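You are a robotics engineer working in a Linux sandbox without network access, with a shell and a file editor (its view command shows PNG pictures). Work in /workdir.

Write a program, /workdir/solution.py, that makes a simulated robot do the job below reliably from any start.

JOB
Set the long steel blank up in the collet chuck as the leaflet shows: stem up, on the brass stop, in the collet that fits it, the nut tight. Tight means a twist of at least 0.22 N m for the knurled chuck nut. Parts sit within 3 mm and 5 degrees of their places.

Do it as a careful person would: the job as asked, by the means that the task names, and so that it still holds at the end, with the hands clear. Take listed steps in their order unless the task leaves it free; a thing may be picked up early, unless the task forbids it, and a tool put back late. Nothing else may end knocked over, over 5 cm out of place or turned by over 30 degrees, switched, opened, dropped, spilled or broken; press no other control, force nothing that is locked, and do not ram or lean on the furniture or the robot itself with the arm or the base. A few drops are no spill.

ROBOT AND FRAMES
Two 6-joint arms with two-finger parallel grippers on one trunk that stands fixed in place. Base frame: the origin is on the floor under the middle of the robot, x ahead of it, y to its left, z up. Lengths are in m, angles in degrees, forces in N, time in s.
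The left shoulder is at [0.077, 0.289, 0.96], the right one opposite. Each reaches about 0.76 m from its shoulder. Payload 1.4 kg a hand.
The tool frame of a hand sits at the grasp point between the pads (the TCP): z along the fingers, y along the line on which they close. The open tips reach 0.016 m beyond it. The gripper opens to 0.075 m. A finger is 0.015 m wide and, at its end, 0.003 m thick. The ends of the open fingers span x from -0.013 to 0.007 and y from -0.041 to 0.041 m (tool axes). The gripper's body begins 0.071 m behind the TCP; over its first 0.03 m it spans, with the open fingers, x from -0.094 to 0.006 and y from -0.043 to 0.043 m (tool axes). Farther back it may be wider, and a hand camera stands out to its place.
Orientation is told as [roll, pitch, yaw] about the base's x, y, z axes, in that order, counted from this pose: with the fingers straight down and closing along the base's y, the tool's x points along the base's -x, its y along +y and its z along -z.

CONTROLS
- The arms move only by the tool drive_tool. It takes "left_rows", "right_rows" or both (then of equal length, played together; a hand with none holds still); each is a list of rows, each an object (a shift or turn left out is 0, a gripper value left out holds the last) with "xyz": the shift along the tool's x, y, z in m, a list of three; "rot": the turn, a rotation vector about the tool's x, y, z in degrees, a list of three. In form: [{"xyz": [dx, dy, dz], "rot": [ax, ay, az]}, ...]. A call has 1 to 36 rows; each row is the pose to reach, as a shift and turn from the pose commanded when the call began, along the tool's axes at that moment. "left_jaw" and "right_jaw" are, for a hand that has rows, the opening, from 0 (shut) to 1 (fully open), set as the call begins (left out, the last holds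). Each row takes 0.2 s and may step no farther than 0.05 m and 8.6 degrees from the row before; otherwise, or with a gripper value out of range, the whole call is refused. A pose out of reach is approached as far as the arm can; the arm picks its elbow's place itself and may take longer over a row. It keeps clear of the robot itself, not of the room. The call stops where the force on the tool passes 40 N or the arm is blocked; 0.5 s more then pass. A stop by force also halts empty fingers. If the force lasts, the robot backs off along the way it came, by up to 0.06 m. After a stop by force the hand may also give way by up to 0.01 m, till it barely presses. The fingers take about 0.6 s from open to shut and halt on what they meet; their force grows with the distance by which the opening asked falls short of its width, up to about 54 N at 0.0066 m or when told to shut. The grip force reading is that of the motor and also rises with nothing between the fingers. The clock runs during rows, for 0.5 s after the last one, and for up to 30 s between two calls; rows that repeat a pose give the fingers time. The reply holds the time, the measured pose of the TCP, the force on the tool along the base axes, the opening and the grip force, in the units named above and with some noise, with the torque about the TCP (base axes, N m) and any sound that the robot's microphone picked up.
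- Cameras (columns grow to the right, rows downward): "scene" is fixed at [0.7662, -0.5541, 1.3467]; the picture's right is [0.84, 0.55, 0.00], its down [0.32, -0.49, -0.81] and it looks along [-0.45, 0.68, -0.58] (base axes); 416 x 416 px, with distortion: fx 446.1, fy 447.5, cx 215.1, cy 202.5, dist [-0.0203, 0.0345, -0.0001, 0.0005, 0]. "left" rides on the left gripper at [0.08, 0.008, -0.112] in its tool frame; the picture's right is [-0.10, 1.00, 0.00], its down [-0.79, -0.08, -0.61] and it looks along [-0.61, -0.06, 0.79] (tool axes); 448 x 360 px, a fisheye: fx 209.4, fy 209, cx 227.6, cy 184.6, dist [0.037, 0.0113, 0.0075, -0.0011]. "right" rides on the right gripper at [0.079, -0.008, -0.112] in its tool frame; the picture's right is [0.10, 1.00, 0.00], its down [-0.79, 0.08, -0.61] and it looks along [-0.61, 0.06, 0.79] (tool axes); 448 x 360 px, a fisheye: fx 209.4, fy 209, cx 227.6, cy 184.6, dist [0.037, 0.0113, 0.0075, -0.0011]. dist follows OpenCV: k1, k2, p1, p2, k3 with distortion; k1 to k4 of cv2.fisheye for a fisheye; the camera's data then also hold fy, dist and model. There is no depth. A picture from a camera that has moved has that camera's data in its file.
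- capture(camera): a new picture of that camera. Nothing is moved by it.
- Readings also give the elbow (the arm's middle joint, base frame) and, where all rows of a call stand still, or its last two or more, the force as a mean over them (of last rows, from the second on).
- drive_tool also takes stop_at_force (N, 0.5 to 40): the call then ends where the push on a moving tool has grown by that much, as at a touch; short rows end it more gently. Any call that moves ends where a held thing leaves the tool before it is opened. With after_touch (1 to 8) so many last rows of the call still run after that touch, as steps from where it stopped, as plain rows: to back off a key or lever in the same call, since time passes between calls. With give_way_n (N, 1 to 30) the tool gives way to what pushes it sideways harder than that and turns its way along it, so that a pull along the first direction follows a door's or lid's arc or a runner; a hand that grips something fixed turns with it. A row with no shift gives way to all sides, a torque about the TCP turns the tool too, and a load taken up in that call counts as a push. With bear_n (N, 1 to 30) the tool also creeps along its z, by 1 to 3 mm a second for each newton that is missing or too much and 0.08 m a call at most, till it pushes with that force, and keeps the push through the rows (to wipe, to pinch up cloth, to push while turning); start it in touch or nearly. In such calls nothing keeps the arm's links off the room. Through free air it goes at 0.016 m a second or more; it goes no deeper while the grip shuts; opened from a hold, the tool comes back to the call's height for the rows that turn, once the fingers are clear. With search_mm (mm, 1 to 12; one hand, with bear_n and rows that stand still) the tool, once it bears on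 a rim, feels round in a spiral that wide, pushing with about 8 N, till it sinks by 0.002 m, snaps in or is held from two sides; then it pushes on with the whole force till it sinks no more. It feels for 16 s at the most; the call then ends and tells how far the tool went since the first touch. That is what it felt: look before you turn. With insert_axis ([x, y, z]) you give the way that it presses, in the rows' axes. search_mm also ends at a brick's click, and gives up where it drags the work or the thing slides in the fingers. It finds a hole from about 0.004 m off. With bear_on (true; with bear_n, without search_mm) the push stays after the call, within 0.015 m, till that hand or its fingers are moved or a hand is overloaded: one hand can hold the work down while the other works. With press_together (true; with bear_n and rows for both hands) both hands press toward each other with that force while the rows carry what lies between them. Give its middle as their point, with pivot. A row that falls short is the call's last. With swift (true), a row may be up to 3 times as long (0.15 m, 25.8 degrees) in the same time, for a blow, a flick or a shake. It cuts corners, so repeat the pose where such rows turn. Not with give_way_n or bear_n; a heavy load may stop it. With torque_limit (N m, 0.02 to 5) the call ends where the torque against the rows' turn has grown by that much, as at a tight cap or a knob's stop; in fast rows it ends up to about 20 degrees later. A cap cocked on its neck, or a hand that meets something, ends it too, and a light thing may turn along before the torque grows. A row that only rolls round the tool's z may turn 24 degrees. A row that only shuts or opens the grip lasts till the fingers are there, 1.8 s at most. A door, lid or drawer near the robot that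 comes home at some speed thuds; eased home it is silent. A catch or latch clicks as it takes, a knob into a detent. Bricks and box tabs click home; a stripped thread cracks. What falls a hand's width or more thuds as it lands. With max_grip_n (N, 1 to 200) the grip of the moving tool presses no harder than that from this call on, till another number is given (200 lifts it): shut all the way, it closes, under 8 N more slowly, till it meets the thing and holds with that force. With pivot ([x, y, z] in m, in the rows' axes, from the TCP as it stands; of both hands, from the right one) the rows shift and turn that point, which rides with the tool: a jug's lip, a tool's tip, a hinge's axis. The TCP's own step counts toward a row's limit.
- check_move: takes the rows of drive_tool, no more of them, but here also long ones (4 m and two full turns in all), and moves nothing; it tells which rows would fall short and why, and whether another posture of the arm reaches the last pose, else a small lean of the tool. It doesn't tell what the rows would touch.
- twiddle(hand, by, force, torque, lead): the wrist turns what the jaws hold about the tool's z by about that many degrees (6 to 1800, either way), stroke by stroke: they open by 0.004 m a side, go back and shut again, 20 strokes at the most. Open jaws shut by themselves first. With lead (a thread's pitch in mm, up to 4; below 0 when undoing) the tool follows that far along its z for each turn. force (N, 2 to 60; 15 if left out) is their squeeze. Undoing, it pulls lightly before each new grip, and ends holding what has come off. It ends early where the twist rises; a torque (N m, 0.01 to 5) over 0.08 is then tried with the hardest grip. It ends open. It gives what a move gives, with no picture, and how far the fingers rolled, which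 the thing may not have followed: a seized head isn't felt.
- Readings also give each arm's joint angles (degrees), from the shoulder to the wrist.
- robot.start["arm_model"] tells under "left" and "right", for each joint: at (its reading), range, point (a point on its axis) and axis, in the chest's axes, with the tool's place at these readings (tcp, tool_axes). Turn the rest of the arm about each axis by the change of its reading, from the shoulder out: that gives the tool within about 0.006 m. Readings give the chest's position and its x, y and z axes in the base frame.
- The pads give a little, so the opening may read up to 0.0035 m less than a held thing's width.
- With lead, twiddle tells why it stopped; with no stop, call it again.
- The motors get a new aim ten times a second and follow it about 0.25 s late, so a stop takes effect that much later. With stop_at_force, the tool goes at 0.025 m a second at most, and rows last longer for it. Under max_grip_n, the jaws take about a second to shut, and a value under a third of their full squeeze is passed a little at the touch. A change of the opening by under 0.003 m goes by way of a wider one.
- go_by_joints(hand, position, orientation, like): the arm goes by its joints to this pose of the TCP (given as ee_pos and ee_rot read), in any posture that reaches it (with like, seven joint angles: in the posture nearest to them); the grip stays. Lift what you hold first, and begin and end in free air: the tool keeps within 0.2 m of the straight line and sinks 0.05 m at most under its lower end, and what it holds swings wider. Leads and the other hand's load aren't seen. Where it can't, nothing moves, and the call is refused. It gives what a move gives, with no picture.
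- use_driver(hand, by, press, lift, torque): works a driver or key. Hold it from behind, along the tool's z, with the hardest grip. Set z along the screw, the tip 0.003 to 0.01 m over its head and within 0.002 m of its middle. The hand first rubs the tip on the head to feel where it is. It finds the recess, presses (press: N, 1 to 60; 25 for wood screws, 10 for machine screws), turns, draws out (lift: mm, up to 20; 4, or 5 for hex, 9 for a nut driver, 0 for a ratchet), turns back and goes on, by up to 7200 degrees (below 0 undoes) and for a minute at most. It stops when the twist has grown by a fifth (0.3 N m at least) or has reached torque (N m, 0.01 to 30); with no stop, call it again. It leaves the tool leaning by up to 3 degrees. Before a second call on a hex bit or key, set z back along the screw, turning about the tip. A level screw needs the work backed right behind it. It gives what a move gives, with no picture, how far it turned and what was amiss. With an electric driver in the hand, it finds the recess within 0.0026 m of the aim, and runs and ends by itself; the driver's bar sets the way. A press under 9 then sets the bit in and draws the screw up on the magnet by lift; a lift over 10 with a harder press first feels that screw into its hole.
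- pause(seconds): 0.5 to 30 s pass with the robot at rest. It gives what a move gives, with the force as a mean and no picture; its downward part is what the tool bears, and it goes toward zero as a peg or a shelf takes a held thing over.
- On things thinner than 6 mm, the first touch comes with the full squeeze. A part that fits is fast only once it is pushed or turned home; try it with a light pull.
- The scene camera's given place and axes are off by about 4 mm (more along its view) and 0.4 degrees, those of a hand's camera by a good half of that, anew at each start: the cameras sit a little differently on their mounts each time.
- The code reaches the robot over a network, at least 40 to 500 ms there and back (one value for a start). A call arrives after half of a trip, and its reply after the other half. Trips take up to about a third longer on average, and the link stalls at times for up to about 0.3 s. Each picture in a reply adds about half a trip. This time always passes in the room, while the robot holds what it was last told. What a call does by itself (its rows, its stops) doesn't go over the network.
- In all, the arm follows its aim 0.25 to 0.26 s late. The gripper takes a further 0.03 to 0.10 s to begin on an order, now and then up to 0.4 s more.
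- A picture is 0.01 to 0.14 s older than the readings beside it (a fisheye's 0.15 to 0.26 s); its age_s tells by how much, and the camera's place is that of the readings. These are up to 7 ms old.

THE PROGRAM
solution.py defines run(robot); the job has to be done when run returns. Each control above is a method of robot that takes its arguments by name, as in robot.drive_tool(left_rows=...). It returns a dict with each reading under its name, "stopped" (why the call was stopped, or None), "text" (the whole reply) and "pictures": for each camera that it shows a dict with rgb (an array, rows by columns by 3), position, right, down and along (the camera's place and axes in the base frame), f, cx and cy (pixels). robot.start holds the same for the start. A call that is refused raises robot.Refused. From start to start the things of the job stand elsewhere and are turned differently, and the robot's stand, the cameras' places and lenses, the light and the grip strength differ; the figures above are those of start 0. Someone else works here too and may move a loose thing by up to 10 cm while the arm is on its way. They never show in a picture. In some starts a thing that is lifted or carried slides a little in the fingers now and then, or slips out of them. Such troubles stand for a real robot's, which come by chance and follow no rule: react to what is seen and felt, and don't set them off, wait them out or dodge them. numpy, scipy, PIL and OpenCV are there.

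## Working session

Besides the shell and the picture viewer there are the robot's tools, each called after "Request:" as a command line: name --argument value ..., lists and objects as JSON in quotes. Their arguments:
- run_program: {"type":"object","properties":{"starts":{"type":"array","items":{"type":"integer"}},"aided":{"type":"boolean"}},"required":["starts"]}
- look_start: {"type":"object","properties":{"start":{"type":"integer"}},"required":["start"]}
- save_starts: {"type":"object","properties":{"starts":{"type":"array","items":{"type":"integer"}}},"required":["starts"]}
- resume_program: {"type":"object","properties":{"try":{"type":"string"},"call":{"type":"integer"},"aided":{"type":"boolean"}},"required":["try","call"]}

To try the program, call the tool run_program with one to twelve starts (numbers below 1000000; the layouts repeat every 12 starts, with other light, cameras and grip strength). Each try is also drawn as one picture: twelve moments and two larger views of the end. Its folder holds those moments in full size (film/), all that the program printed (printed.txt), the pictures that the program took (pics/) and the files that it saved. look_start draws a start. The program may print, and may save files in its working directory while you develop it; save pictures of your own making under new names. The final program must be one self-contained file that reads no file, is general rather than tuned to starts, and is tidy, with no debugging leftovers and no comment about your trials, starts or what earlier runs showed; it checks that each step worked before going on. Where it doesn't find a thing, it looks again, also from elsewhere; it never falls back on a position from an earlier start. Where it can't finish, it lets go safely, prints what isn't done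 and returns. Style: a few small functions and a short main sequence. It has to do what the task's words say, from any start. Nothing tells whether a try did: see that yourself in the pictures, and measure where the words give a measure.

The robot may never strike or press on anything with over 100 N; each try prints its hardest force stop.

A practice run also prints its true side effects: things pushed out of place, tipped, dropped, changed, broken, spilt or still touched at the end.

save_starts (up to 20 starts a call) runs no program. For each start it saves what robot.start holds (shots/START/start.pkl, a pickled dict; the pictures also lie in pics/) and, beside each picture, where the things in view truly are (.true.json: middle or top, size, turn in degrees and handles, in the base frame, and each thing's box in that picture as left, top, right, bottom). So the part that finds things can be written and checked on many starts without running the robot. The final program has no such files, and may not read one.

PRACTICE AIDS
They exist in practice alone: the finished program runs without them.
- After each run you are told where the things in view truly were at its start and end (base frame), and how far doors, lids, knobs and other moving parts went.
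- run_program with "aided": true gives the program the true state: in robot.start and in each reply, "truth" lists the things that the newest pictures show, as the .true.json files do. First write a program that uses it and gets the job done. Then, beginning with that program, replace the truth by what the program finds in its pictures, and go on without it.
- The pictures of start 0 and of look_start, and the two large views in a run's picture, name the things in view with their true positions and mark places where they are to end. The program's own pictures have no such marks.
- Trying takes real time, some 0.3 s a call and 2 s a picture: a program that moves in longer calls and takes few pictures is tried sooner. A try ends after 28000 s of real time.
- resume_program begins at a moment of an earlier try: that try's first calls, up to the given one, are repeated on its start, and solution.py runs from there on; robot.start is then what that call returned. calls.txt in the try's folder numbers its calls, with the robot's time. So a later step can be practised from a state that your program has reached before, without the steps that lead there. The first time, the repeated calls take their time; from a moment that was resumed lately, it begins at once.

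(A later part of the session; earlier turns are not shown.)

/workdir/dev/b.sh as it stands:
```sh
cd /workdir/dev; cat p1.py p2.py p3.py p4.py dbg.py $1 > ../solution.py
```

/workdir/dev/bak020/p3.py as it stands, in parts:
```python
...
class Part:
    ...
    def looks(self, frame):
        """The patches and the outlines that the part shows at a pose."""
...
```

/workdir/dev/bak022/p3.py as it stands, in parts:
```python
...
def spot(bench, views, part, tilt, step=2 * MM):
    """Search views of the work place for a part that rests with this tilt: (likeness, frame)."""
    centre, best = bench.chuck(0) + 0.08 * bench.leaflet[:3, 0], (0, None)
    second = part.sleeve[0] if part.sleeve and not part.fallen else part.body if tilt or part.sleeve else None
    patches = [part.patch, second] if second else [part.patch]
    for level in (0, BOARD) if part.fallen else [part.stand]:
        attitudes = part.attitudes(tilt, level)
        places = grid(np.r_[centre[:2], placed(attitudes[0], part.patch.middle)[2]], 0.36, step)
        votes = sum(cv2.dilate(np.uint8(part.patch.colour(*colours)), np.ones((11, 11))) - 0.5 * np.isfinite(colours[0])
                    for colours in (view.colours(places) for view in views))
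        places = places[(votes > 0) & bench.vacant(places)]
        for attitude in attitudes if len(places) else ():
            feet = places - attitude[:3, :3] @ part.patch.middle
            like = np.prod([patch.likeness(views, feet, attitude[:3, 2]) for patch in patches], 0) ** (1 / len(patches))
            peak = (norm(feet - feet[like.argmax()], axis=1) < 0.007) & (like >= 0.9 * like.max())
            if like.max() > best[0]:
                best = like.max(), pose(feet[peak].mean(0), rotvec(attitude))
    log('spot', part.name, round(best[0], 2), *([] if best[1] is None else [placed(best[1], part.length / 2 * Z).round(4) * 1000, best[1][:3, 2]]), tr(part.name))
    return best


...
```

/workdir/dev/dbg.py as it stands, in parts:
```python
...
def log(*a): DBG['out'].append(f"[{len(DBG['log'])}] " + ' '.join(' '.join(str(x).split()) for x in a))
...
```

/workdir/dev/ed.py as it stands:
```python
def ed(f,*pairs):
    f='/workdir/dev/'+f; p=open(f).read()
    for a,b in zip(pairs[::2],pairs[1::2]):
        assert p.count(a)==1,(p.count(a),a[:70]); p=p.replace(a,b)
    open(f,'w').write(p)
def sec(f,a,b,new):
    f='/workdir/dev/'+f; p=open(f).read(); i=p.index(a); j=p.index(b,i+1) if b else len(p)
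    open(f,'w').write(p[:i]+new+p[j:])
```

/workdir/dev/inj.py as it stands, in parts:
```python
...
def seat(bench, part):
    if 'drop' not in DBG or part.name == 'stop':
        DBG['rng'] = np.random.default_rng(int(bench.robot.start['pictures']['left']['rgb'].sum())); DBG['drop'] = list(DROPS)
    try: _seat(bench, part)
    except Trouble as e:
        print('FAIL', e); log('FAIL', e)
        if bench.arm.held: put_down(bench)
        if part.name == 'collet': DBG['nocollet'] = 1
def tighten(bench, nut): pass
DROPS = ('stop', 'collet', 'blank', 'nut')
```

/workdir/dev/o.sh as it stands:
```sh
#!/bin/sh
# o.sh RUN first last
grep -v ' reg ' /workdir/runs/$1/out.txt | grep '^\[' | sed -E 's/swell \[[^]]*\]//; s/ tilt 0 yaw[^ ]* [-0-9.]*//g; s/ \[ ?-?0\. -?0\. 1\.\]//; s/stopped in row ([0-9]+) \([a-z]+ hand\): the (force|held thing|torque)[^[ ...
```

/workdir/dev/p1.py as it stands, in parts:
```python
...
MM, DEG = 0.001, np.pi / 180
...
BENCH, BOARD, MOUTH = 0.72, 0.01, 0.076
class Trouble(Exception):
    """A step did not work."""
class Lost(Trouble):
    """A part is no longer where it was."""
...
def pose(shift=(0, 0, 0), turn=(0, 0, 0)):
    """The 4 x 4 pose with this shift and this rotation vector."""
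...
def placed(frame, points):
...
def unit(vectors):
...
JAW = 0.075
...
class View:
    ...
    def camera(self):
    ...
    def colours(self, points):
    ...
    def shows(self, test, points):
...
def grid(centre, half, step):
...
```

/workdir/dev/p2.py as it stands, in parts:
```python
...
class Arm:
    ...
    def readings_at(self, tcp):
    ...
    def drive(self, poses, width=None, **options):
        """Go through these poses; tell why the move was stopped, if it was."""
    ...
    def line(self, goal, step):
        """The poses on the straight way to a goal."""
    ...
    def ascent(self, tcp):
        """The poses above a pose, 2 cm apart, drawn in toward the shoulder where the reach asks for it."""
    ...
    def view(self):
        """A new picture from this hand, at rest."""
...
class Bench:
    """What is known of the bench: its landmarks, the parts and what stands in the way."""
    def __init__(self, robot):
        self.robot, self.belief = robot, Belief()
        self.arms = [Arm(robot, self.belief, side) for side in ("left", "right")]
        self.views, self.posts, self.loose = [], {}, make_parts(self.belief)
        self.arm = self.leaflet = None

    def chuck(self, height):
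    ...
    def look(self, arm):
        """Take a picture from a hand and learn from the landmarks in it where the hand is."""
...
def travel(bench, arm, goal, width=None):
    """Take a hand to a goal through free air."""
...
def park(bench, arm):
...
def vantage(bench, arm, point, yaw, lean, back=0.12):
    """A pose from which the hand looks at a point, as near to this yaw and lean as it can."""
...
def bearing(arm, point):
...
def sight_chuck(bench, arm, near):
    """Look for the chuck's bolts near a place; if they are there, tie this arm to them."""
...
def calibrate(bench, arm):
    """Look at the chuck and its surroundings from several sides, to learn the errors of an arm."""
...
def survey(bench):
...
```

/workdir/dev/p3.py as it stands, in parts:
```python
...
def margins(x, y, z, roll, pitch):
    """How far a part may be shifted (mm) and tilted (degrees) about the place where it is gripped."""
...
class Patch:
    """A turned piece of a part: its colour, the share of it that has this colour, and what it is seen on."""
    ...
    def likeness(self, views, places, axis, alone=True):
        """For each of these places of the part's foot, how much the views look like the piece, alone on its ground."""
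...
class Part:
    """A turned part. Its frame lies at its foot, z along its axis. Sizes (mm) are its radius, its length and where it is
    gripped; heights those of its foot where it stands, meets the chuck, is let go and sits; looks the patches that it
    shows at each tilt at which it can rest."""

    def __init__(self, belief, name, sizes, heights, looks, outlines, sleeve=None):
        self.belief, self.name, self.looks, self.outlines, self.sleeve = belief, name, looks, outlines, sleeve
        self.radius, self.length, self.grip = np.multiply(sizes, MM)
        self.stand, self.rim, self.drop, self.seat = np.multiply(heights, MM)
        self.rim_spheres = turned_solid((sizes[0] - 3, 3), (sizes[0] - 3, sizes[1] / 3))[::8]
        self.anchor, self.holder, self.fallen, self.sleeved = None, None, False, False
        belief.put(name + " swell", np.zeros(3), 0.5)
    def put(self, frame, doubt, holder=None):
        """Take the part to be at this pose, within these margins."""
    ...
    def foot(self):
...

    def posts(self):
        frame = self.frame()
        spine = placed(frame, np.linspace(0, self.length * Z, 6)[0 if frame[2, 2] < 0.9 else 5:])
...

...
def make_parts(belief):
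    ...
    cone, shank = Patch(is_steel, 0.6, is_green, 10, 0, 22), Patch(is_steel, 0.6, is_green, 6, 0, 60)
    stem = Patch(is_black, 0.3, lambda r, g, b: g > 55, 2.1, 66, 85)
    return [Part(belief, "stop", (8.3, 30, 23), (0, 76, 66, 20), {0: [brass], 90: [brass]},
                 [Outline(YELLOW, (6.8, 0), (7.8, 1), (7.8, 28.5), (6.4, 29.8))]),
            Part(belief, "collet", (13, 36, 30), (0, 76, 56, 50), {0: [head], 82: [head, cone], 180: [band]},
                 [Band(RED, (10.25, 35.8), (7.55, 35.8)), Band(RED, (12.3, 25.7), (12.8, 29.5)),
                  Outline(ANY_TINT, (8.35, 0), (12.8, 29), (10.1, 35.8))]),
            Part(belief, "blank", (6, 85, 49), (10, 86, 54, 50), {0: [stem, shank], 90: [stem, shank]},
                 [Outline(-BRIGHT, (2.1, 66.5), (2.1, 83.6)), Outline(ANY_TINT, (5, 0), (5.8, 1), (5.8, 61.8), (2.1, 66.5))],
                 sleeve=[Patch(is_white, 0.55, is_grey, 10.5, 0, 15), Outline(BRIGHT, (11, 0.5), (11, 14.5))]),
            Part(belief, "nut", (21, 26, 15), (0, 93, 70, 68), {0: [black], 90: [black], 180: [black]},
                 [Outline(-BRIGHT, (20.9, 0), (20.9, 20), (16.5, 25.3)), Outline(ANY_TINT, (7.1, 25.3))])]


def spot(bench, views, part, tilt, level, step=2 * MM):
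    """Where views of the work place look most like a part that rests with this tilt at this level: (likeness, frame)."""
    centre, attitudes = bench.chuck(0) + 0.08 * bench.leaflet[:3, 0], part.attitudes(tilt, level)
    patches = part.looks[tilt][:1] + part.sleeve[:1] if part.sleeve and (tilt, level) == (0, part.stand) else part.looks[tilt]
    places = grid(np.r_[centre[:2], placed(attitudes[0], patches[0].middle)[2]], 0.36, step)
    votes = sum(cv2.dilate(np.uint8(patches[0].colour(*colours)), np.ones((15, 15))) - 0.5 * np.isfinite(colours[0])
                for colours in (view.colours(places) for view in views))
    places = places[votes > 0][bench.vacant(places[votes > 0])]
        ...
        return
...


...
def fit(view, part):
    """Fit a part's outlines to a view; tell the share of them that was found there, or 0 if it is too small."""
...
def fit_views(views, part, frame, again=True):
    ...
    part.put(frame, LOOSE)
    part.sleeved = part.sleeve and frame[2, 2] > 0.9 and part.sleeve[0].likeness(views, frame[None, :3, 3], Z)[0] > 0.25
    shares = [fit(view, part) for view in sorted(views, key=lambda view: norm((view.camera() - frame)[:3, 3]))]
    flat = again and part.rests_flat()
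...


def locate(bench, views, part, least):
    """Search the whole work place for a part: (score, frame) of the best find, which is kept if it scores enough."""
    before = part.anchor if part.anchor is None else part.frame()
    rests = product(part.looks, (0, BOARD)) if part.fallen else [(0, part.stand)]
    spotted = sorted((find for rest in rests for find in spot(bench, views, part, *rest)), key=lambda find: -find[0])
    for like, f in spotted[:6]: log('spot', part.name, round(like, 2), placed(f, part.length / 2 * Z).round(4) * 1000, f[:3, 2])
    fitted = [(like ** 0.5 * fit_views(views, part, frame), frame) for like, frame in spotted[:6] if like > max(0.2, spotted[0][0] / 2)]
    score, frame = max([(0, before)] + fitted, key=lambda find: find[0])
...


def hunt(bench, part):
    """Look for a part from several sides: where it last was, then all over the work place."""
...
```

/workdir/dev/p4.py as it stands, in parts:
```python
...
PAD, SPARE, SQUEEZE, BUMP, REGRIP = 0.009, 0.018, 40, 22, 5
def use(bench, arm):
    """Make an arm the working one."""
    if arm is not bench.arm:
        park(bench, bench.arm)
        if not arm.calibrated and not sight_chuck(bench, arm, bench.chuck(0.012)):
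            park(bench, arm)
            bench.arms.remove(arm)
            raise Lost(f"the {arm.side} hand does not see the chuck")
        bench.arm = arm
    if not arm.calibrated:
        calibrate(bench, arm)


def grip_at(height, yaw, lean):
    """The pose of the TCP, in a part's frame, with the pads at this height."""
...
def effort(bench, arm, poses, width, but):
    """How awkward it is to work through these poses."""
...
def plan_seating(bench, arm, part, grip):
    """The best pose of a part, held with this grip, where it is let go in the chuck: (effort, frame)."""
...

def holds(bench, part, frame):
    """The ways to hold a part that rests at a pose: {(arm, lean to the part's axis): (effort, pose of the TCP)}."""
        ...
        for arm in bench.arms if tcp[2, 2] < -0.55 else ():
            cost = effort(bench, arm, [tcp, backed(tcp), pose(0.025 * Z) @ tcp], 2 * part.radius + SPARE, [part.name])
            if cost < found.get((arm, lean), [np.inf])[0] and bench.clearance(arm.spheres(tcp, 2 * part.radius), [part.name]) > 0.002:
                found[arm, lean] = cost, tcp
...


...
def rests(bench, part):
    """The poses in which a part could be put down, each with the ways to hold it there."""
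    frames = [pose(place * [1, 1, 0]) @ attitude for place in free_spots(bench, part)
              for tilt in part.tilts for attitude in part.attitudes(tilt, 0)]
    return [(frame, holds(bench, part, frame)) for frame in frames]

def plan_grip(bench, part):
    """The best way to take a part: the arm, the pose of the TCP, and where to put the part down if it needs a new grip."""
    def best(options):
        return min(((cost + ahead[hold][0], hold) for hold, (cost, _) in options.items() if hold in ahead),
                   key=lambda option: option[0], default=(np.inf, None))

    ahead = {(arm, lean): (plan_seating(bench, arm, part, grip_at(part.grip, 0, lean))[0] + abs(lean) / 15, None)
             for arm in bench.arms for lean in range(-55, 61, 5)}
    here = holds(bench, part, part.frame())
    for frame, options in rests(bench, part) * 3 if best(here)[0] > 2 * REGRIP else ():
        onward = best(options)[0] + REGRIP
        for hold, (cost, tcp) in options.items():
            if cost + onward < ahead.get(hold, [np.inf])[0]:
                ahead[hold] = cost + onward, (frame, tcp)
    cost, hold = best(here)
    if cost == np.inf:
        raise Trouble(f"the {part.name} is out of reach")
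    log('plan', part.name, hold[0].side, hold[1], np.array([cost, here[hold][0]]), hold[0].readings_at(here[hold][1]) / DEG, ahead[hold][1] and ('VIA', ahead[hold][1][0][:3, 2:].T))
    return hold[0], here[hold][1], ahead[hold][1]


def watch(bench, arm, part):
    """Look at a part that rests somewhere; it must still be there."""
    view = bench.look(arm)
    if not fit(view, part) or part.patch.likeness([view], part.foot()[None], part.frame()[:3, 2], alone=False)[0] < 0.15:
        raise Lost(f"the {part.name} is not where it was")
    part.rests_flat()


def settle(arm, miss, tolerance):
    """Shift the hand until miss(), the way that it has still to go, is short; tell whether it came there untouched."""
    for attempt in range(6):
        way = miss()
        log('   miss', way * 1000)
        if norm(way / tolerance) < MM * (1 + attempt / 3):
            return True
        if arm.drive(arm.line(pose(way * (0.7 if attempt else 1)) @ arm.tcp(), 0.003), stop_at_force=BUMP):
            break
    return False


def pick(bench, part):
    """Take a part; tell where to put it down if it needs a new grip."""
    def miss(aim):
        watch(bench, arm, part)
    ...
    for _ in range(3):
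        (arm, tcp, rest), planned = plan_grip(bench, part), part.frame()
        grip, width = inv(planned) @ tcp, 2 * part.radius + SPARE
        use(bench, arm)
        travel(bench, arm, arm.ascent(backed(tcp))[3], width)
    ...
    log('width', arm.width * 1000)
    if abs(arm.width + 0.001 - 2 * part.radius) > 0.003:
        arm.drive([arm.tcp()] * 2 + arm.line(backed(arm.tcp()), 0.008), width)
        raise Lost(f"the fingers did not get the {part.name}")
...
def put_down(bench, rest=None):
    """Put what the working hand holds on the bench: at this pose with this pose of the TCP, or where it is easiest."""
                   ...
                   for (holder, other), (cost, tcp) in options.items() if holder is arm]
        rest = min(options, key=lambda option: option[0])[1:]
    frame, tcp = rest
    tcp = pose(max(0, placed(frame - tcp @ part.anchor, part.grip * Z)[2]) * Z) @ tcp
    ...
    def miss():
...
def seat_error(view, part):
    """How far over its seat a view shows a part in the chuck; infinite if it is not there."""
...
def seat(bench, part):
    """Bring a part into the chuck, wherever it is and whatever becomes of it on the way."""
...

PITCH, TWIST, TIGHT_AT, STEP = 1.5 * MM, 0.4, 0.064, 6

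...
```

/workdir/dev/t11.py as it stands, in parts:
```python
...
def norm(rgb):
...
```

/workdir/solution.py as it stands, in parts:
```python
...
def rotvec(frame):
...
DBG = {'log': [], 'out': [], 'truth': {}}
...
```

```bash
cd /workdir/dev && python3 tv.py 40 8 022_start14:blank:9:33 022_start14:blank:228:239 020_start10:collet:73:85 020_start10:collet:98:109 022_start13:blank:241:252; sh o.sh 022_start14 33 33 | grep blank | cut -c1-120
```

```text
[33] spot blank 0.69 [630.4 -7.7 772.5] blank:[622. 1. 772.]
[33] fit blank 0.51 mid [627.1 -7.2 767.8] d [-4.4 1.1 -4.8 -5.2 -9.1]  blank:[622. 1. 772.]
[33] fit blank 0.55 mid [628.3 -8.3 766.2] d [-3.2 -0. -6.4 -4.9 -9.3]  blank:[622. 1. 772.]
[33] fit blank 0.49 mid [626.9 -7.8 768.4] d [-4.6 0.4 -4.3 -4.8 -9.8]  blank:[622. 1. 772.]
[33] fit blank 0.41 mid [627.2 -7.8 768.7] d [-4.3 0.4 -3.9 -4.4 -9.5]  blank:[622. 1. 772.]
[33] fit blank 0.54 mid [626.9 -7.7 768.5] d [-4.6 0.5 -4.1 -4.4 -9.4]  blank:[622. 1. 772.]
[33] conform blank 35.1 [-4.6 0.5 -4.1 -4.4 -9.4]
[33] fit_views blank [0.51 0.55 0.49 0. 0.41 0. 0.54 0. ] False
[33] locate blank 0.38 [626.9 -7.7 768.5] [-0.16 0.08 0.98] blank:[622. 1. 772.]
```

View /workdir/v/m.png

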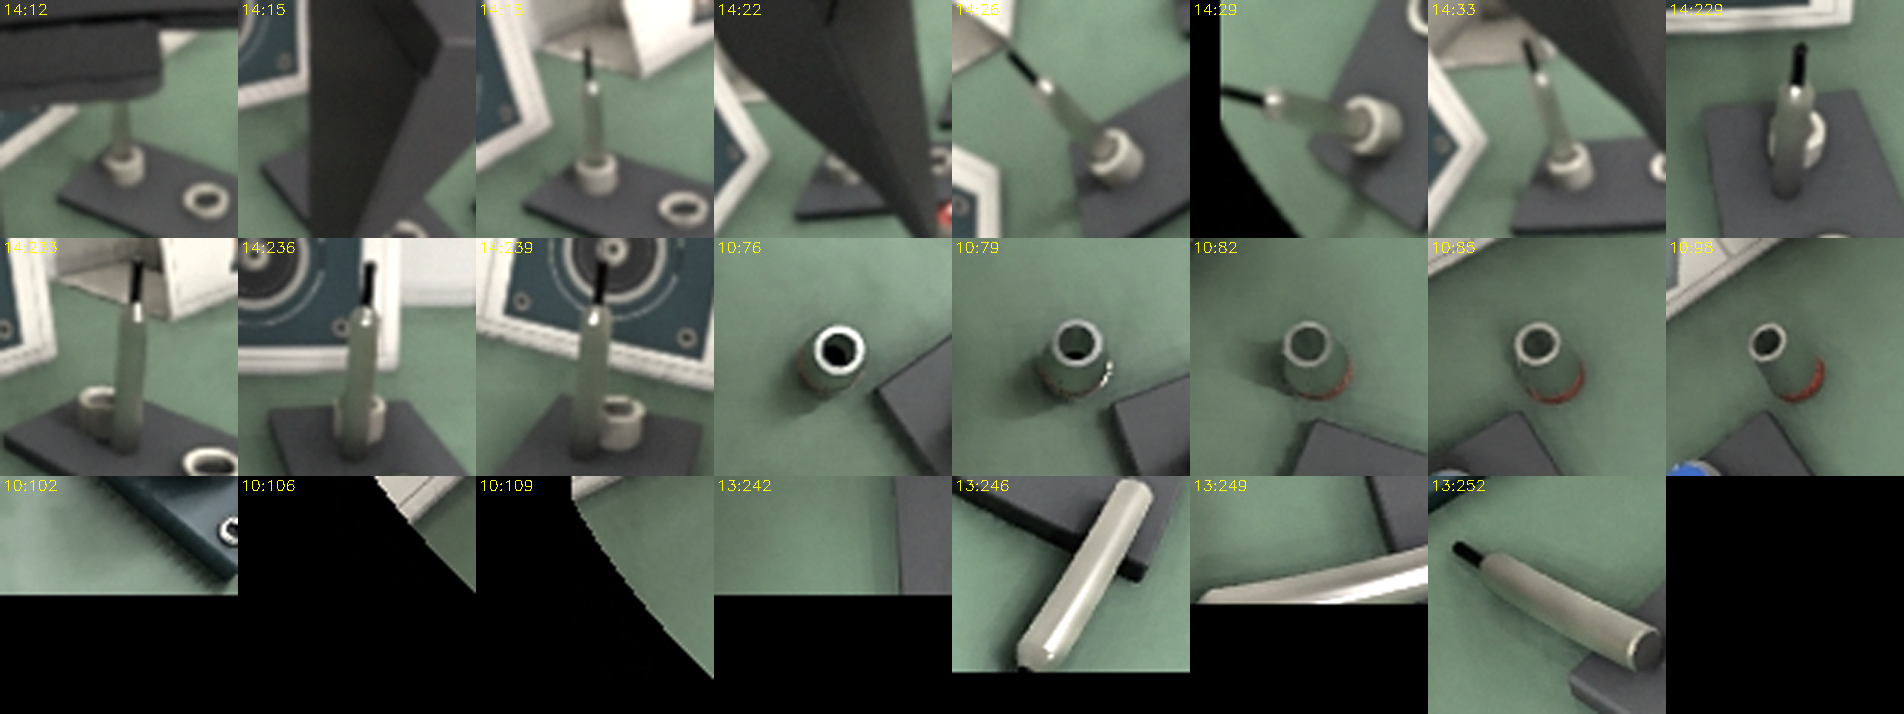

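```bash
cd /workdir/dev && cat > e2.py <<'E'
from ed import *
ed('p3.py', '''looks the patches that it
    shows at each tilt at which it can rest."""''', '''looks the tilts at which it
    can rest, each with the patches that it then shows, the usual one first."""''',
'''    stem = Patch(is_black, 0.3, lambda r, g, b: g > 55, 2.1, 66, 85)
''', '''    stem = Patch(is_black, 0.3, lambda r, g, b: g > 55, 2.1, 66, 85)
    tail, sleeve = Patch(is_steel, 0.7, is_green, 10.3, 0, 0), Patch(is_white, 0.55, is_grey, 10.5, 0, 15)
''',
'{0: [brass], 90: [brass]}', '[(0, brass), (90, brass)]',
'{0: [head], 82: [head, cone], 180: [band]}', '[(0, head), (82, head, cone), (180, tail, band)]',
'{0: [stem, shank], 90: [stem, shank]}', '[(0, stem, sleeve), (0, stem), (90, stem, shank)]',
'{0: [black], 90: [black], 180: [black]}', '[(0, black), (90, black), (180, black)]',
'sleeve=[Patch(is_white, 0.55, is_grey, 10.5, 0, 15), Outline', '[sleeve, Outline',
'''def spot(bench, views, part, tilt, level, step=2 * MM):
    """Where views of the work place look most like a part that rests with this tilt at this level: (likeness, frame)."""''',
'''def spot(bench, views, part, level, tilt, *patches):
    """Where views of the work place look most like a part that rests at this level with this tilt: (likeness, frame)."""''',
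'''    patches = part.looks[tilt][:1] + part.sleeve[:1] if part.sleeve and (tilt, level) == (0, part.stand) else part.looks[tilt]
''', '', '0.36, step)', '0.36, 2 * MM)', 'np.ones((15, 15))) - 0.5', 'np.ones((11, 11))) - 0.5',
'''    part.sleeved = part.sleeve and frame[2, 2] > 0.9 and part.sleeve[0].likeness(views, frame[None, :3, 3], Z)[0] > 0.25
''', '''    if part.sleeve and frame[2, 2] > 0.9 and part.sleeve[0].likeness(views, frame[None, :3, 3], Z)[0] > 0.25:
        part.put(frame, margins(4, 4, 4, 1.5, 1.5))
        part.sleeved = True
''',
'''    rests = product(part.looks, (0, BOARD)) if part.fallen else [(0, part.stand)]
    spotted = sorted((find for rest in rests for find in spot(bench, views, part, *rest)), key=lambda find: -find[0])
''', '''    rests = product((0, BOARD), part.looks) if part.fallen else [(part.stand, part.looks[0])]
    spotted = sorted((find for level, look in rests for find in spot(bench, views, part, level, *look)), key=lambda find: -find[0])
''', 'for like, frame in spotted[:6] if like > max(0.2, spotted[0][0] / 2)]', 'for like, frame in spotted if like > max(0.2, spotted[0][0] / 2)]')
sec('p3.py', 'def hunt', None, '''def look_round(bench, point):
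    """Views of a place on the bench from several sides, by the hand that is best placed for it."""
    point = np.r_[point[:2], BENCH + 0.02]
    arm = min(bench.arms, key=lambda arm: abs(point[1] - 0.3 * arm.sign) - 0.2 * arm.calibrated - 0.2 * (arm is bench.arm))
    use(bench, arm)
    views = [bench.look(arm)]
    for turn, lean in ((-35, 15), (0, 5), (35, 15)):
        goals = (vantage(bench, arm, point, bearing(arm, point) + turn * DEG, lean * DEG, back) for back in (0.14, 0.2, 0.27))
        goal = next((goal for goal in goals if goal is not None), None)
        if goal is not None:
            travel(bench, arm, goal, JAW)
            views.append(bench.look(arm))
    return views


def hunt(bench, part):
    """Look for a part where it last was, then all over the work place. A doubtful find gets a closer look."""
    last = [] if part.anchor is None else [part.middle()]
    for point in last + [bench.chuck(0) + bench.leaflet[:3, :2] @ shift for shift in ((0.08, 0), (0.1, -0.15), (0.08, 0.12))]:
        for least in (0.5, 0.33):
            views = look_round(bench, point)
            score, frame = locate(bench, views, part, least)
            if score > least:
                for other in [other for other in bench.loose if other is not part]:
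                    locate(bench, views, other, 0.6)
                return
            part.fallen = True
            if score < 0.15:
                break
            point = placed(frame, part.length / 2 * Z)
    raise Trouble(f"the {part.name} was not found")
''')
ed('p3.py', '''    def posts(self):
''', '''    def middle(self):
        return placed(self.frame(), self.length / 2 * Z)

    def shows_in(self, view):
        """Whether a view shows the part's colour where the part is taken to be."""
        frame = self.frame()
        patch = min(self.looks, key=lambda look: abs(np.cos(look[0] * DEG) - frame[2, 2]))[1]
        return patch.likeness([view], frame[None, :3, 3], frame[:3, 2], alone=False)[0] > 0.15

    def posts(self):
''')
ed('p4.py', '''        park(bench, bench.arm)
        if not arm.calibrated and not sight_chuck(bench, arm, bench.chuck(0.012)):
            park(bench, arm)
            bench.arms.remove(arm)
            raise Lost(f"the {arm.side} hand does not see the chuck")
        bench.arm = arm
    if not arm.calibrated:
        calibrate(bench, arm)
''', '''        park(bench, bench.arm)
        bench.arm = arm
    if not arm.calibrated:
        calibrate(bench, arm)
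    if not arm.calibrated:
        bench.arms.remove(arm)
        raise Lost(f"the {arm.side} hand does not see the chuck")
''',
'''    if not fit(view, part) or part.patch.likeness([view], part.foot()[None], part.frame()[:3, 2], alone=False)[0] < 0.15:''',
'''    if not fit(view, part) or not part.shows_in(view):''',
'for tilt in part.tilts for', 'for tilt in {look[0] for look in part.looks} for',
'def holds(bench, part, frame):', 'def holds(bench, part, frame, spare=SPARE):',
'2 * part.radius + SPARE, [part.name])', '2 * part.radius + spare, [part.name])',
'[part.name]) > 0.002:', '[part.name]) > spare / 3 - 0.004:',
)
sec('p4.py', 'def plan_grip', 'def watch', '''def plan_grip(bench, part):
    """The best way to take a part: the arm, the pose of the TCP, the opening, and where to put the part down if it
    needs a new grip on its way to the chuck."""
    def best(options):
        return min(((cost + ahead[hold][0], hold) for hold, (cost, _) in options.items() if hold in ahead),
                   key=lambda option: option[0], default=(np.inf, None))

    ahead = {(arm, lean): (plan_seating(bench, arm, part, grip_at(part.grip, 0, lean))[0] + abs(lean) / 15, None)
             for arm in bench.arms for lean in range(-55, 61, 5)}
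    for spare in (SPARE, SPARE / 2, 0):
        here = holds(bench, part, part.frame(), spare)
        for frame, options in rests(bench, part) * 3 if spare == SPARE and best(here)[0] > 2 * REGRIP else ():
            onward = best(options)[0] + REGRIP
            for hold, (cost, tcp) in options.items():
                if cost + onward < ahead.get(hold, [np.inf])[0]:
                    ahead[hold] = cost + onward, (frame, tcp)
        cost, hold = best(here)
        if cost < np.inf:
            log('plan', part.name, hold[0].side, hold[1], np.array([cost, here[hold][0]]), hold[0].readings_at(here[hold][1]) / DEG, spare, ahead[hold][1] and ('VIA', ahead[hold][1][0][:3, 2:].T))
            return hold[0], here[hold][1], 2 * part.radius + max(spare, SPARE / 2), ahead[hold][1]
    raise Trouble(f"the {part.name} is out of reach")


''')
sec('p4.py', 'def settle', 'def pick', '''def settle(arm, miss, tolerance):
    """Shift the hand until miss(), the way that it has still to go, is short; tell whether it came there untouched."""
    gain, last = 1, np.zeros(3)
    for attempt in range(7):
        way = miss()
        log('   miss', way * 1000)
        if norm(way / tolerance) < MM * (1 + attempt / 3):
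            return True
        gain, last = gain * 0.6 if way @ last < 0 else max(gain, 0.8), way
        if arm.drive(arm.line(pose(gain * way) @ arm.tcp(), 0.003), stop_at_force=BUMP):
            break
    return False


''')
ed('p4.py', '''        (arm, tcp, rest), planned = plan_grip(bench, part), part.frame()
        grip, width = inv(planned) @ tcp, 2 * part.radius + SPARE
''', '''        (arm, tcp, width, rest), planned = plan_grip(bench, part), part.frame()
        grip = inv(planned) @ tcp
''',
'''        view = bench.look(arm)
        log('brass', np.nanmean(view.colours(grid(bench.chuck(0.05), 0.004, MM)), (1, 2)), view.shows(is_brass, grid(bench.chuck(0.05), 0.004, MM)).mean(), unit(view.camera()[:3, 3] - bench.chuck(0.05)))
        return norm(before[:2, 3] - bench.chuck(0)[:2]) < 0.008 and before[2, 3] < BENCH + 0.075
''', '''        brass = bench.look(arm).shows(is_brass, grid(bench.chuck(0.05), 0.004, MM)).mean()
        log('brass', brass, unit(bench.views[-1].camera()[:3, 3] - bench.chuck(0.05)))
        return brass > 0.5
''')
E
python3 e2.py; sh b.sh; sed -i 's/if not ok and os.environ.get(.V.): print/if not ok and os.environ.get("V"): print/' t38.py
export OMP_NUM_THREADS=1; (python3 t38.py '022_start1[24]' 020_start10 > /tmp/a.txt 2>&1 &  python3 t38.py '022_start16' 022_start23 > /tmp/b.txt 2>&1; wait); cat /tmp/a.txt /tmp/b.txt | grep -E 'collet|blank|Error|WRONG'; grep -h brass /workdir/runs/02[01]*/out.txt | head -20
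```

```text
022_start12 34 collet old 0.87 new 0.87 [ 1. -3. -0.] tilt 0 0 1s 
022_start12 34 blank old 0.54 new 0.54 [ 1. -4. -0.] tilt 1 0 2s 
022_start12 121 collet old 0.81 new 0.81 [ 1. -3.  1.] tilt 1 0 6s 
022_start12 155 collet old 0.09 new 0.36 [ 2. -4. -0.] tilt 180 180 6s 
022_start12 190 blank old 0.21 new 0.30 [-292.  168.   -3.] tilt 86 90 17s WRONG
022_start14 33 collet old 0.83 new 0.83 [-1. -1.  2.] tilt 1 0 2s 
022_start14 33 blank old 0.38 new 0.51 [-0. -2. -0.] tilt 1 0 2s 
022_start14 151 collet old 0.82 new 0.82 [-1. -0. -2.] tilt 82 81 7s 
022_start14 239 blank old 0.54 new 0.64 [-3. -3. -0.] tilt 0 0 13s 
020_start10 32 collet old [0. new 0.84 [-0. -1. -2.] tilt 1 0 1s 
020_start10 32 blank old [0.69 new 0.61 [ 1. -0.  0.] tilt 1 0 2s 
020_start10 85 collet old [0. new 0.27 [-1.  0. -6.] tilt 179 180 4s 
020_start10 96 collet old [0. new 0.60 [-1.  0. -4.] tilt 179 180 5s 
020_start10 109 collet old [0. new 0.22 [-2.  1. -3.] tilt 180 180 4s 
022_start16 33 collet old 0.88 new 0.87 [ 1. -2. -1.] tilt 1 0 2s 
022_start16 33 blank old 0.57 new 0.56 [-2.  0.  0.] tilt 0 0 2s 
022_start16 128 collet old 0.36 new 0.44 [-17.  -3. -14.] tilt 15 81 7s WRONG
022_start16 160 blank old 0.12 new 0.45 [0. 0. 1.] tilt 0 0 11s 
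022_start23 32 collet old 0.85 new 0.83 [ 1.  1. -2.] tilt 1 0 1s 
022_start23 32 blank old 0.64 new 0.66 [ 3.  2. -3.] tilt 1 0 2s 
022_start23 97 stop old 0 new 0.31 [  0.   1. -15.] tilt 90 58 1s WRONG
022_start23 121 stop old 0 new 0.11 [-53.  28.  -6.] tilt 90 58 1s WRONG
022_start23 132 stop old 0 new 0.49 [ 1.  1. -9.] tilt 89 58 1s WRONG
022_start23 162 collet old 0.84 new 0.85 [-1.  0. -1.] tilt 82 81 6s 
022_start23 228 blank old 0.56 new 0.65 [ 1.  0. -1.] tilt 0 0 17s 
022_start23 276 blank old 0.38 new 0.27 [ 269. -187.  -22.] tilt 0 0 18s WRONG
```

```bash
cd /workdir/runs && for d in $(ls -d 020* | sort -V); do echo "$d $(awk '/stroke plan/{s=1; printf "%s %s %s ", $4,$6,$7} s&&/fit nut/{gsub(/[\[\]]/," "); printf "%s/%s ", $4, $8-733} /twists/{print ""; print}' $d/out.txt)" | sed -E 's/np.float64//g'; done | cut -c1-330; grep -c . 020_start0/calls.txt; sh ../dev/o.sh 020_start3 150 999 | grep stroke | cut -c1-120
```

```text
020_start0 left [390 246] 0.6/69.1 0.64/68.8 0.65/68.1 0.69/67.6 0.63/67.5 0.67/66.8 0.62/66.2 0.65/65.6 0.64/65.2 
[267] twists [(0.16), (0.23), (0.21), (0.22), (0.25), (0.17), (0.15), (0.14)]
0.65/65 
[280] twists [(0.21), (0.27), (0.37), (0.39), (0.39), (0.46), (0.46)]
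0.61/64.7 
020_start1 left [396 252] 0.6/68.5 0.54/68.6 0.57/67.9 0.61/67.8 0.62/67.1 0.66/66.6 0.68/66.1 0.68/65.9 
[257] twists [(0.1), (0.33), (0.5), (0.54)]
0.66/65.7 
020_start2 left [390 246] 0.7/68.4 0.7/68.3 0.7/67.7 0.64/67.6 0.7/66.6 0.7/66.3 0.7/65.8 0.67/65.2 
[229] twists [(0.26), (0.43), (0.55)]
0.62/64.8 
020_start3 left [390 246] 0.57/69.1 0.53/68.4 0.55/67.4 0.56/67.1 0.63/66.8 0.64/67.1 0.64/66 0.63/65.1 
[279] twists [(0.12), (0.39), (0.37), (0.3), (0.24), (0.26), (0.15), (0.11)]
0.64/65.3 
[288] twists [(0.17), (0.44), (0.59)]
0.63/65.2 
020_start4 left [414 270] 0.65/70 0.61/69 0.68/67.9 0.68/67.3 0.61/67.1 0.7/66.5 0.67/65.9 0.68/65.2 
[215] twists [(0.17), (0.33), (0.48), (0.51)]
0.7/64.8 
020_start5 left [390 246] 0.62/69 0.62/68.6 0.59/67.8 0.57/67.2 0.67/66.8 0.64/66.5 0.68/66.2 0.65/65.5 
[224] twists [(0.02), (0.3), (0.44), (0.53)]
0.67/64.8 
020_start6 left [432 288] 0.62/69.4 0.61/69.5 0.69/69.3 0.76/68.6 0.67/68.2 0.66/67.6 0.61/67.3 0.64/66.9 0.7/66.2 0.65/66 
[267] twists [(0.1), (0.24), (0.31), (0.24), (0.37), (0.36), (0.36), (0.42)]
0.69/65.4 
[277] twists [(0.18), (0.25), (0.41), (0.48)]
0.72/65.4 
020_start7 left [390 246] 0.7/68.6 0.72/68.6 0.74/67.9 0.72/66.9 0.72/66.8 0.72/66.3 0.76/65.6 0.7/65.1 
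[241] twists [(0.13), (0.35), (0.47), (0.53)]
0.71/64.8 
020_start8 left [390 246] 0.71/69.2 0.63/68.3 0.69/68.1 0.69/67.4 0.72/66.7 0.61/66.4 0.63/65.8 0.59/65.2 
[232] twists [(0.25), (0.31), (0.3), (0.25), (0.2), (0.14), (0.16), (0.47)]
0.59/65 
[242] twists [(0.24), (0.39), (0.53), (0.56)]
0.64/65.8 
020_start9 right [474 330] 0.57/68.4 0.54/68 0.55/67 0.59/65.7 0.6/65.3 0.59/65.5 0.57/64.6 0.55/64.8 
[261] twists [(0.16), (0.33), (0.46), (0.44)]
0.5/64.1 
020_start10 
020_start11 
288
[220] stroke plan left 1.9479324304002619 [390 246]
[229] stroke 143.63897905932072 143.63897905932072 [ 0.01 -0.09 0.04] [ 3.3 -2.6 1.9]
[235] stroke 142.863880679736 286.5028597390567 [-0.17 -0.25 0.07] [ 0.6 -2.2 2.6]
[241] stroke 143.0272977863218 429.5301575253785 [-0.25 -0.41 0.03] [-4.4 4.2 -0.2]
[247] stroke 142.81375685220183 572.3439143775804 [0.21 0.33 0.06] [ 4.8 -5.8 -0.2]
[253] stroke 143.04019422472405 715.3841086023044 [ 0. -0.17 0.03] [-1.2 1. -1. ]
[259] stroke 142.9599749123639 858.3440835146683 [-0.09 -0.07 0.05] [ 2.8 -3.7 1.1]
[265] stroke 142.93301753915978 1001.2771010538281 [ 0.02 -0.1 0.05] [ 2.1 -4.2 1.8]
[271] stroke 99.8810591245612 1101.1581601783894 [-0.03 0.1 -0.06] [-2.5 2.5 0.2]
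[285] stroke 2.6207307061252747 1103.7788908845146 [-0.2 -0.01 -0.1 ] [ 2.8 -1.3 0.4]
```

```bash
cd /workdir/dev && cat > e3.py <<'E'
from ed import *
sec('p4.py', 'PITCH, TWIST', None, '''PITCH, TIGHT_AT, NUT_OPENING, STEP = 1.5 * MM, 0.064, 0.054, 6
TWIST_STOP, TWIST_HELD = 0.4, 0.33  # N m; above the 0.22 asked for, since the wrist's friction shows in the reading


def nut_grip(bench, nut, level, yaw):
    return pose(bench.chuck(level)) @ grip_at(nut.grip, yaw, 0)


def plan_stroke(bench, nut):
    """The arm that turns the nut best, and the yaws of the hand through a stroke."""
    options = []
    for arm in [arm for arm in bench.arms if arm.calibrated]:
        cost = [effort(bench, arm, [nut_grip(bench, nut, level, yaw) for level in (TIGHT_AT, 0.095)], NUT_OPENING, ["nose"])
                for yaw in range(0, 360, STEP)] * 2
        options += [(max(cost[first:first + count]) + 40 / count + 0.5 * (arm is not bench.arm), arm,
                     STEP * np.arange(first, first + count)[::-1]) for first in range(360 // STEP) for count in range(5, 26)]
    best = min(options, key=lambda option: option[0])
    if best[0] == np.inf:
        raise Trouble("no hand reaches the nut from above")
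    log('stroke plan', best[1].side, best[0], best[2][[0, -1]])
    return best[1:]


def stroke(bench, nut, level, yaws):
    """Grip the nut, turn it through these yaws, let go and turn back; tell the twists that it bore if it came to a stop."""
    def at(yaw):
        return nut_grip(bench, nut, level + (yaw - yaws[0]) / 360 * PITCH, yaw)

    arm, twists = bench.arm, []
    arm.drive([at(yaws[0])] * 2, 0, max_grip_n=SQUEEZE)
    if not is_gripping(arm, nut):
        raise Trouble("the fingers did not get the nut on the chuck")
    if arm.drive([at(yaw) for yaw in yaws[1:]], torque_limit=TWIST_STOP):
        while len(twists) < 8 and sum(twist > TWIST_HELD for twist in twists) < 3:
            arm.drive([arm.tcp() @ pose(turn=2 * DEG * Z)] * 2)
            twists.append(arm.torque[2])
    turned = -rotvec(arm.tcp() @ inv(at(yaws[0])))[2] / DEG
    log('stroke', round(turned), round(level * 1000, 1), arm.width, np.array(twists), arm.torque, arm.force)
    arm.drive([arm.tcp()], NUT_OPENING)
    arm.drive([at(yaw) for yaw in np.linspace(yaws[0] - turned, yaws[0], int(abs(turned) / 7) + 2)[1:]])
    return [twist for twist in twists if twist > TWIST_HELD]


def tighten(bench, nut):
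    """Screw the nut down stroke by stroke until it holds the twist."""
    def measure(last):
        error = seat_error(bench.look(arm), nut)
        return nut.seat + error if abs(error) < 0.006 else last

    arm, yaws = plan_stroke(bench, nut)
    use(bench, arm)
    travel(bench, arm, nut_grip(bench, nut, nut.seat + 0.027, yaws[0]), NUT_OPENING)
    bench.look(arm)
    arm.drive(arm.line(nut_grip(bench, nut, nut.seat, yaws[0]), 0.005), stop_at_force=BUMP)
    levels, twists = [measure(nut.seat)], []
    while len(twists) < 3 and len(levels) * np.ptp(yaws) < 8 * 360:
        twists += stroke(bench, nut, levels[-1], yaws)
        levels.append(measure(levels[-1] - np.ptp(yaws) / 360 * PITCH))
    if len(twists) < 3 or np.ptp(levels) < PITCH:
        raise Trouble("the nut does not run down and come tight")
    print(f"The nut went down by {np.ptp(levels) / MM:.1f} mm and bore {max(twists):.2f} N m.")


# ---------------------------------------------------------------- the job

def clear_hands(bench):
    """Put down what is still held, and take the working hand out of the way."""
    arm = bench.arm
    if arm.held:
        put_down(bench)
    arm.drive([arm.tcp()] * 2 + arm.ascent(arm.tcp())[:3], arm.width + 0.008)
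    park(bench, arm)


def run(robot):
    bench = Bench(robot)
    stop, collet, blank, nut = bench.loose
    try:
        survey(bench)
        for part in (stop, collet, blank, nut):
            seat(bench, part)
        tighten(bench, nut)
    except (Trouble, robot.Refused) as trouble:
        undone = [f"the {part.name} is not on the chuck" for part in bench.loose] + ["the nut is not tight"]
        print(f"Stopped, since {trouble}. Not done: {', '.join(undone)}.")
    try:
        clear_hands(bench)
    except (Trouble, robot.Refused) as trouble:
        print(f"The hands are not clear, since {trouble}.")
''')
ed('p4.py', '''    if abs(arm.width + 0.001 - 2 * part.radius) > 0.003:
''', '''    if not is_gripping(arm, part):
''', '''def pick(bench, part):''', '''def is_gripping(arm, part):
    return abs(arm.width + 0.001 - 2 * part.radius) < 0.003


def pick(bench, part):''',
'''        rest = min(options, key=lambda option: option[0])[1:]
''', '''        if not options:
            raise Trouble(f"there is no room to put the {part.name} down")
        rest = min(options, key=lambda option: option[0])[1:]
''')
ed('p2.py', '''        self.arm = self.leaflet = None
''', '''        self.arm, self.leaflet = self.arms[0], None
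''')
ed('inj.py', '''        if part.name == 'collet': DBG['nocollet'] = 1
''', '''        if part.name == 'collet': raise
''')
E
python3 e3.py; sh b.sh inj.py; python3 -c "import ast;ast.parse(open('/workdir/solution.py').read())"
```

```text
(no output)
```

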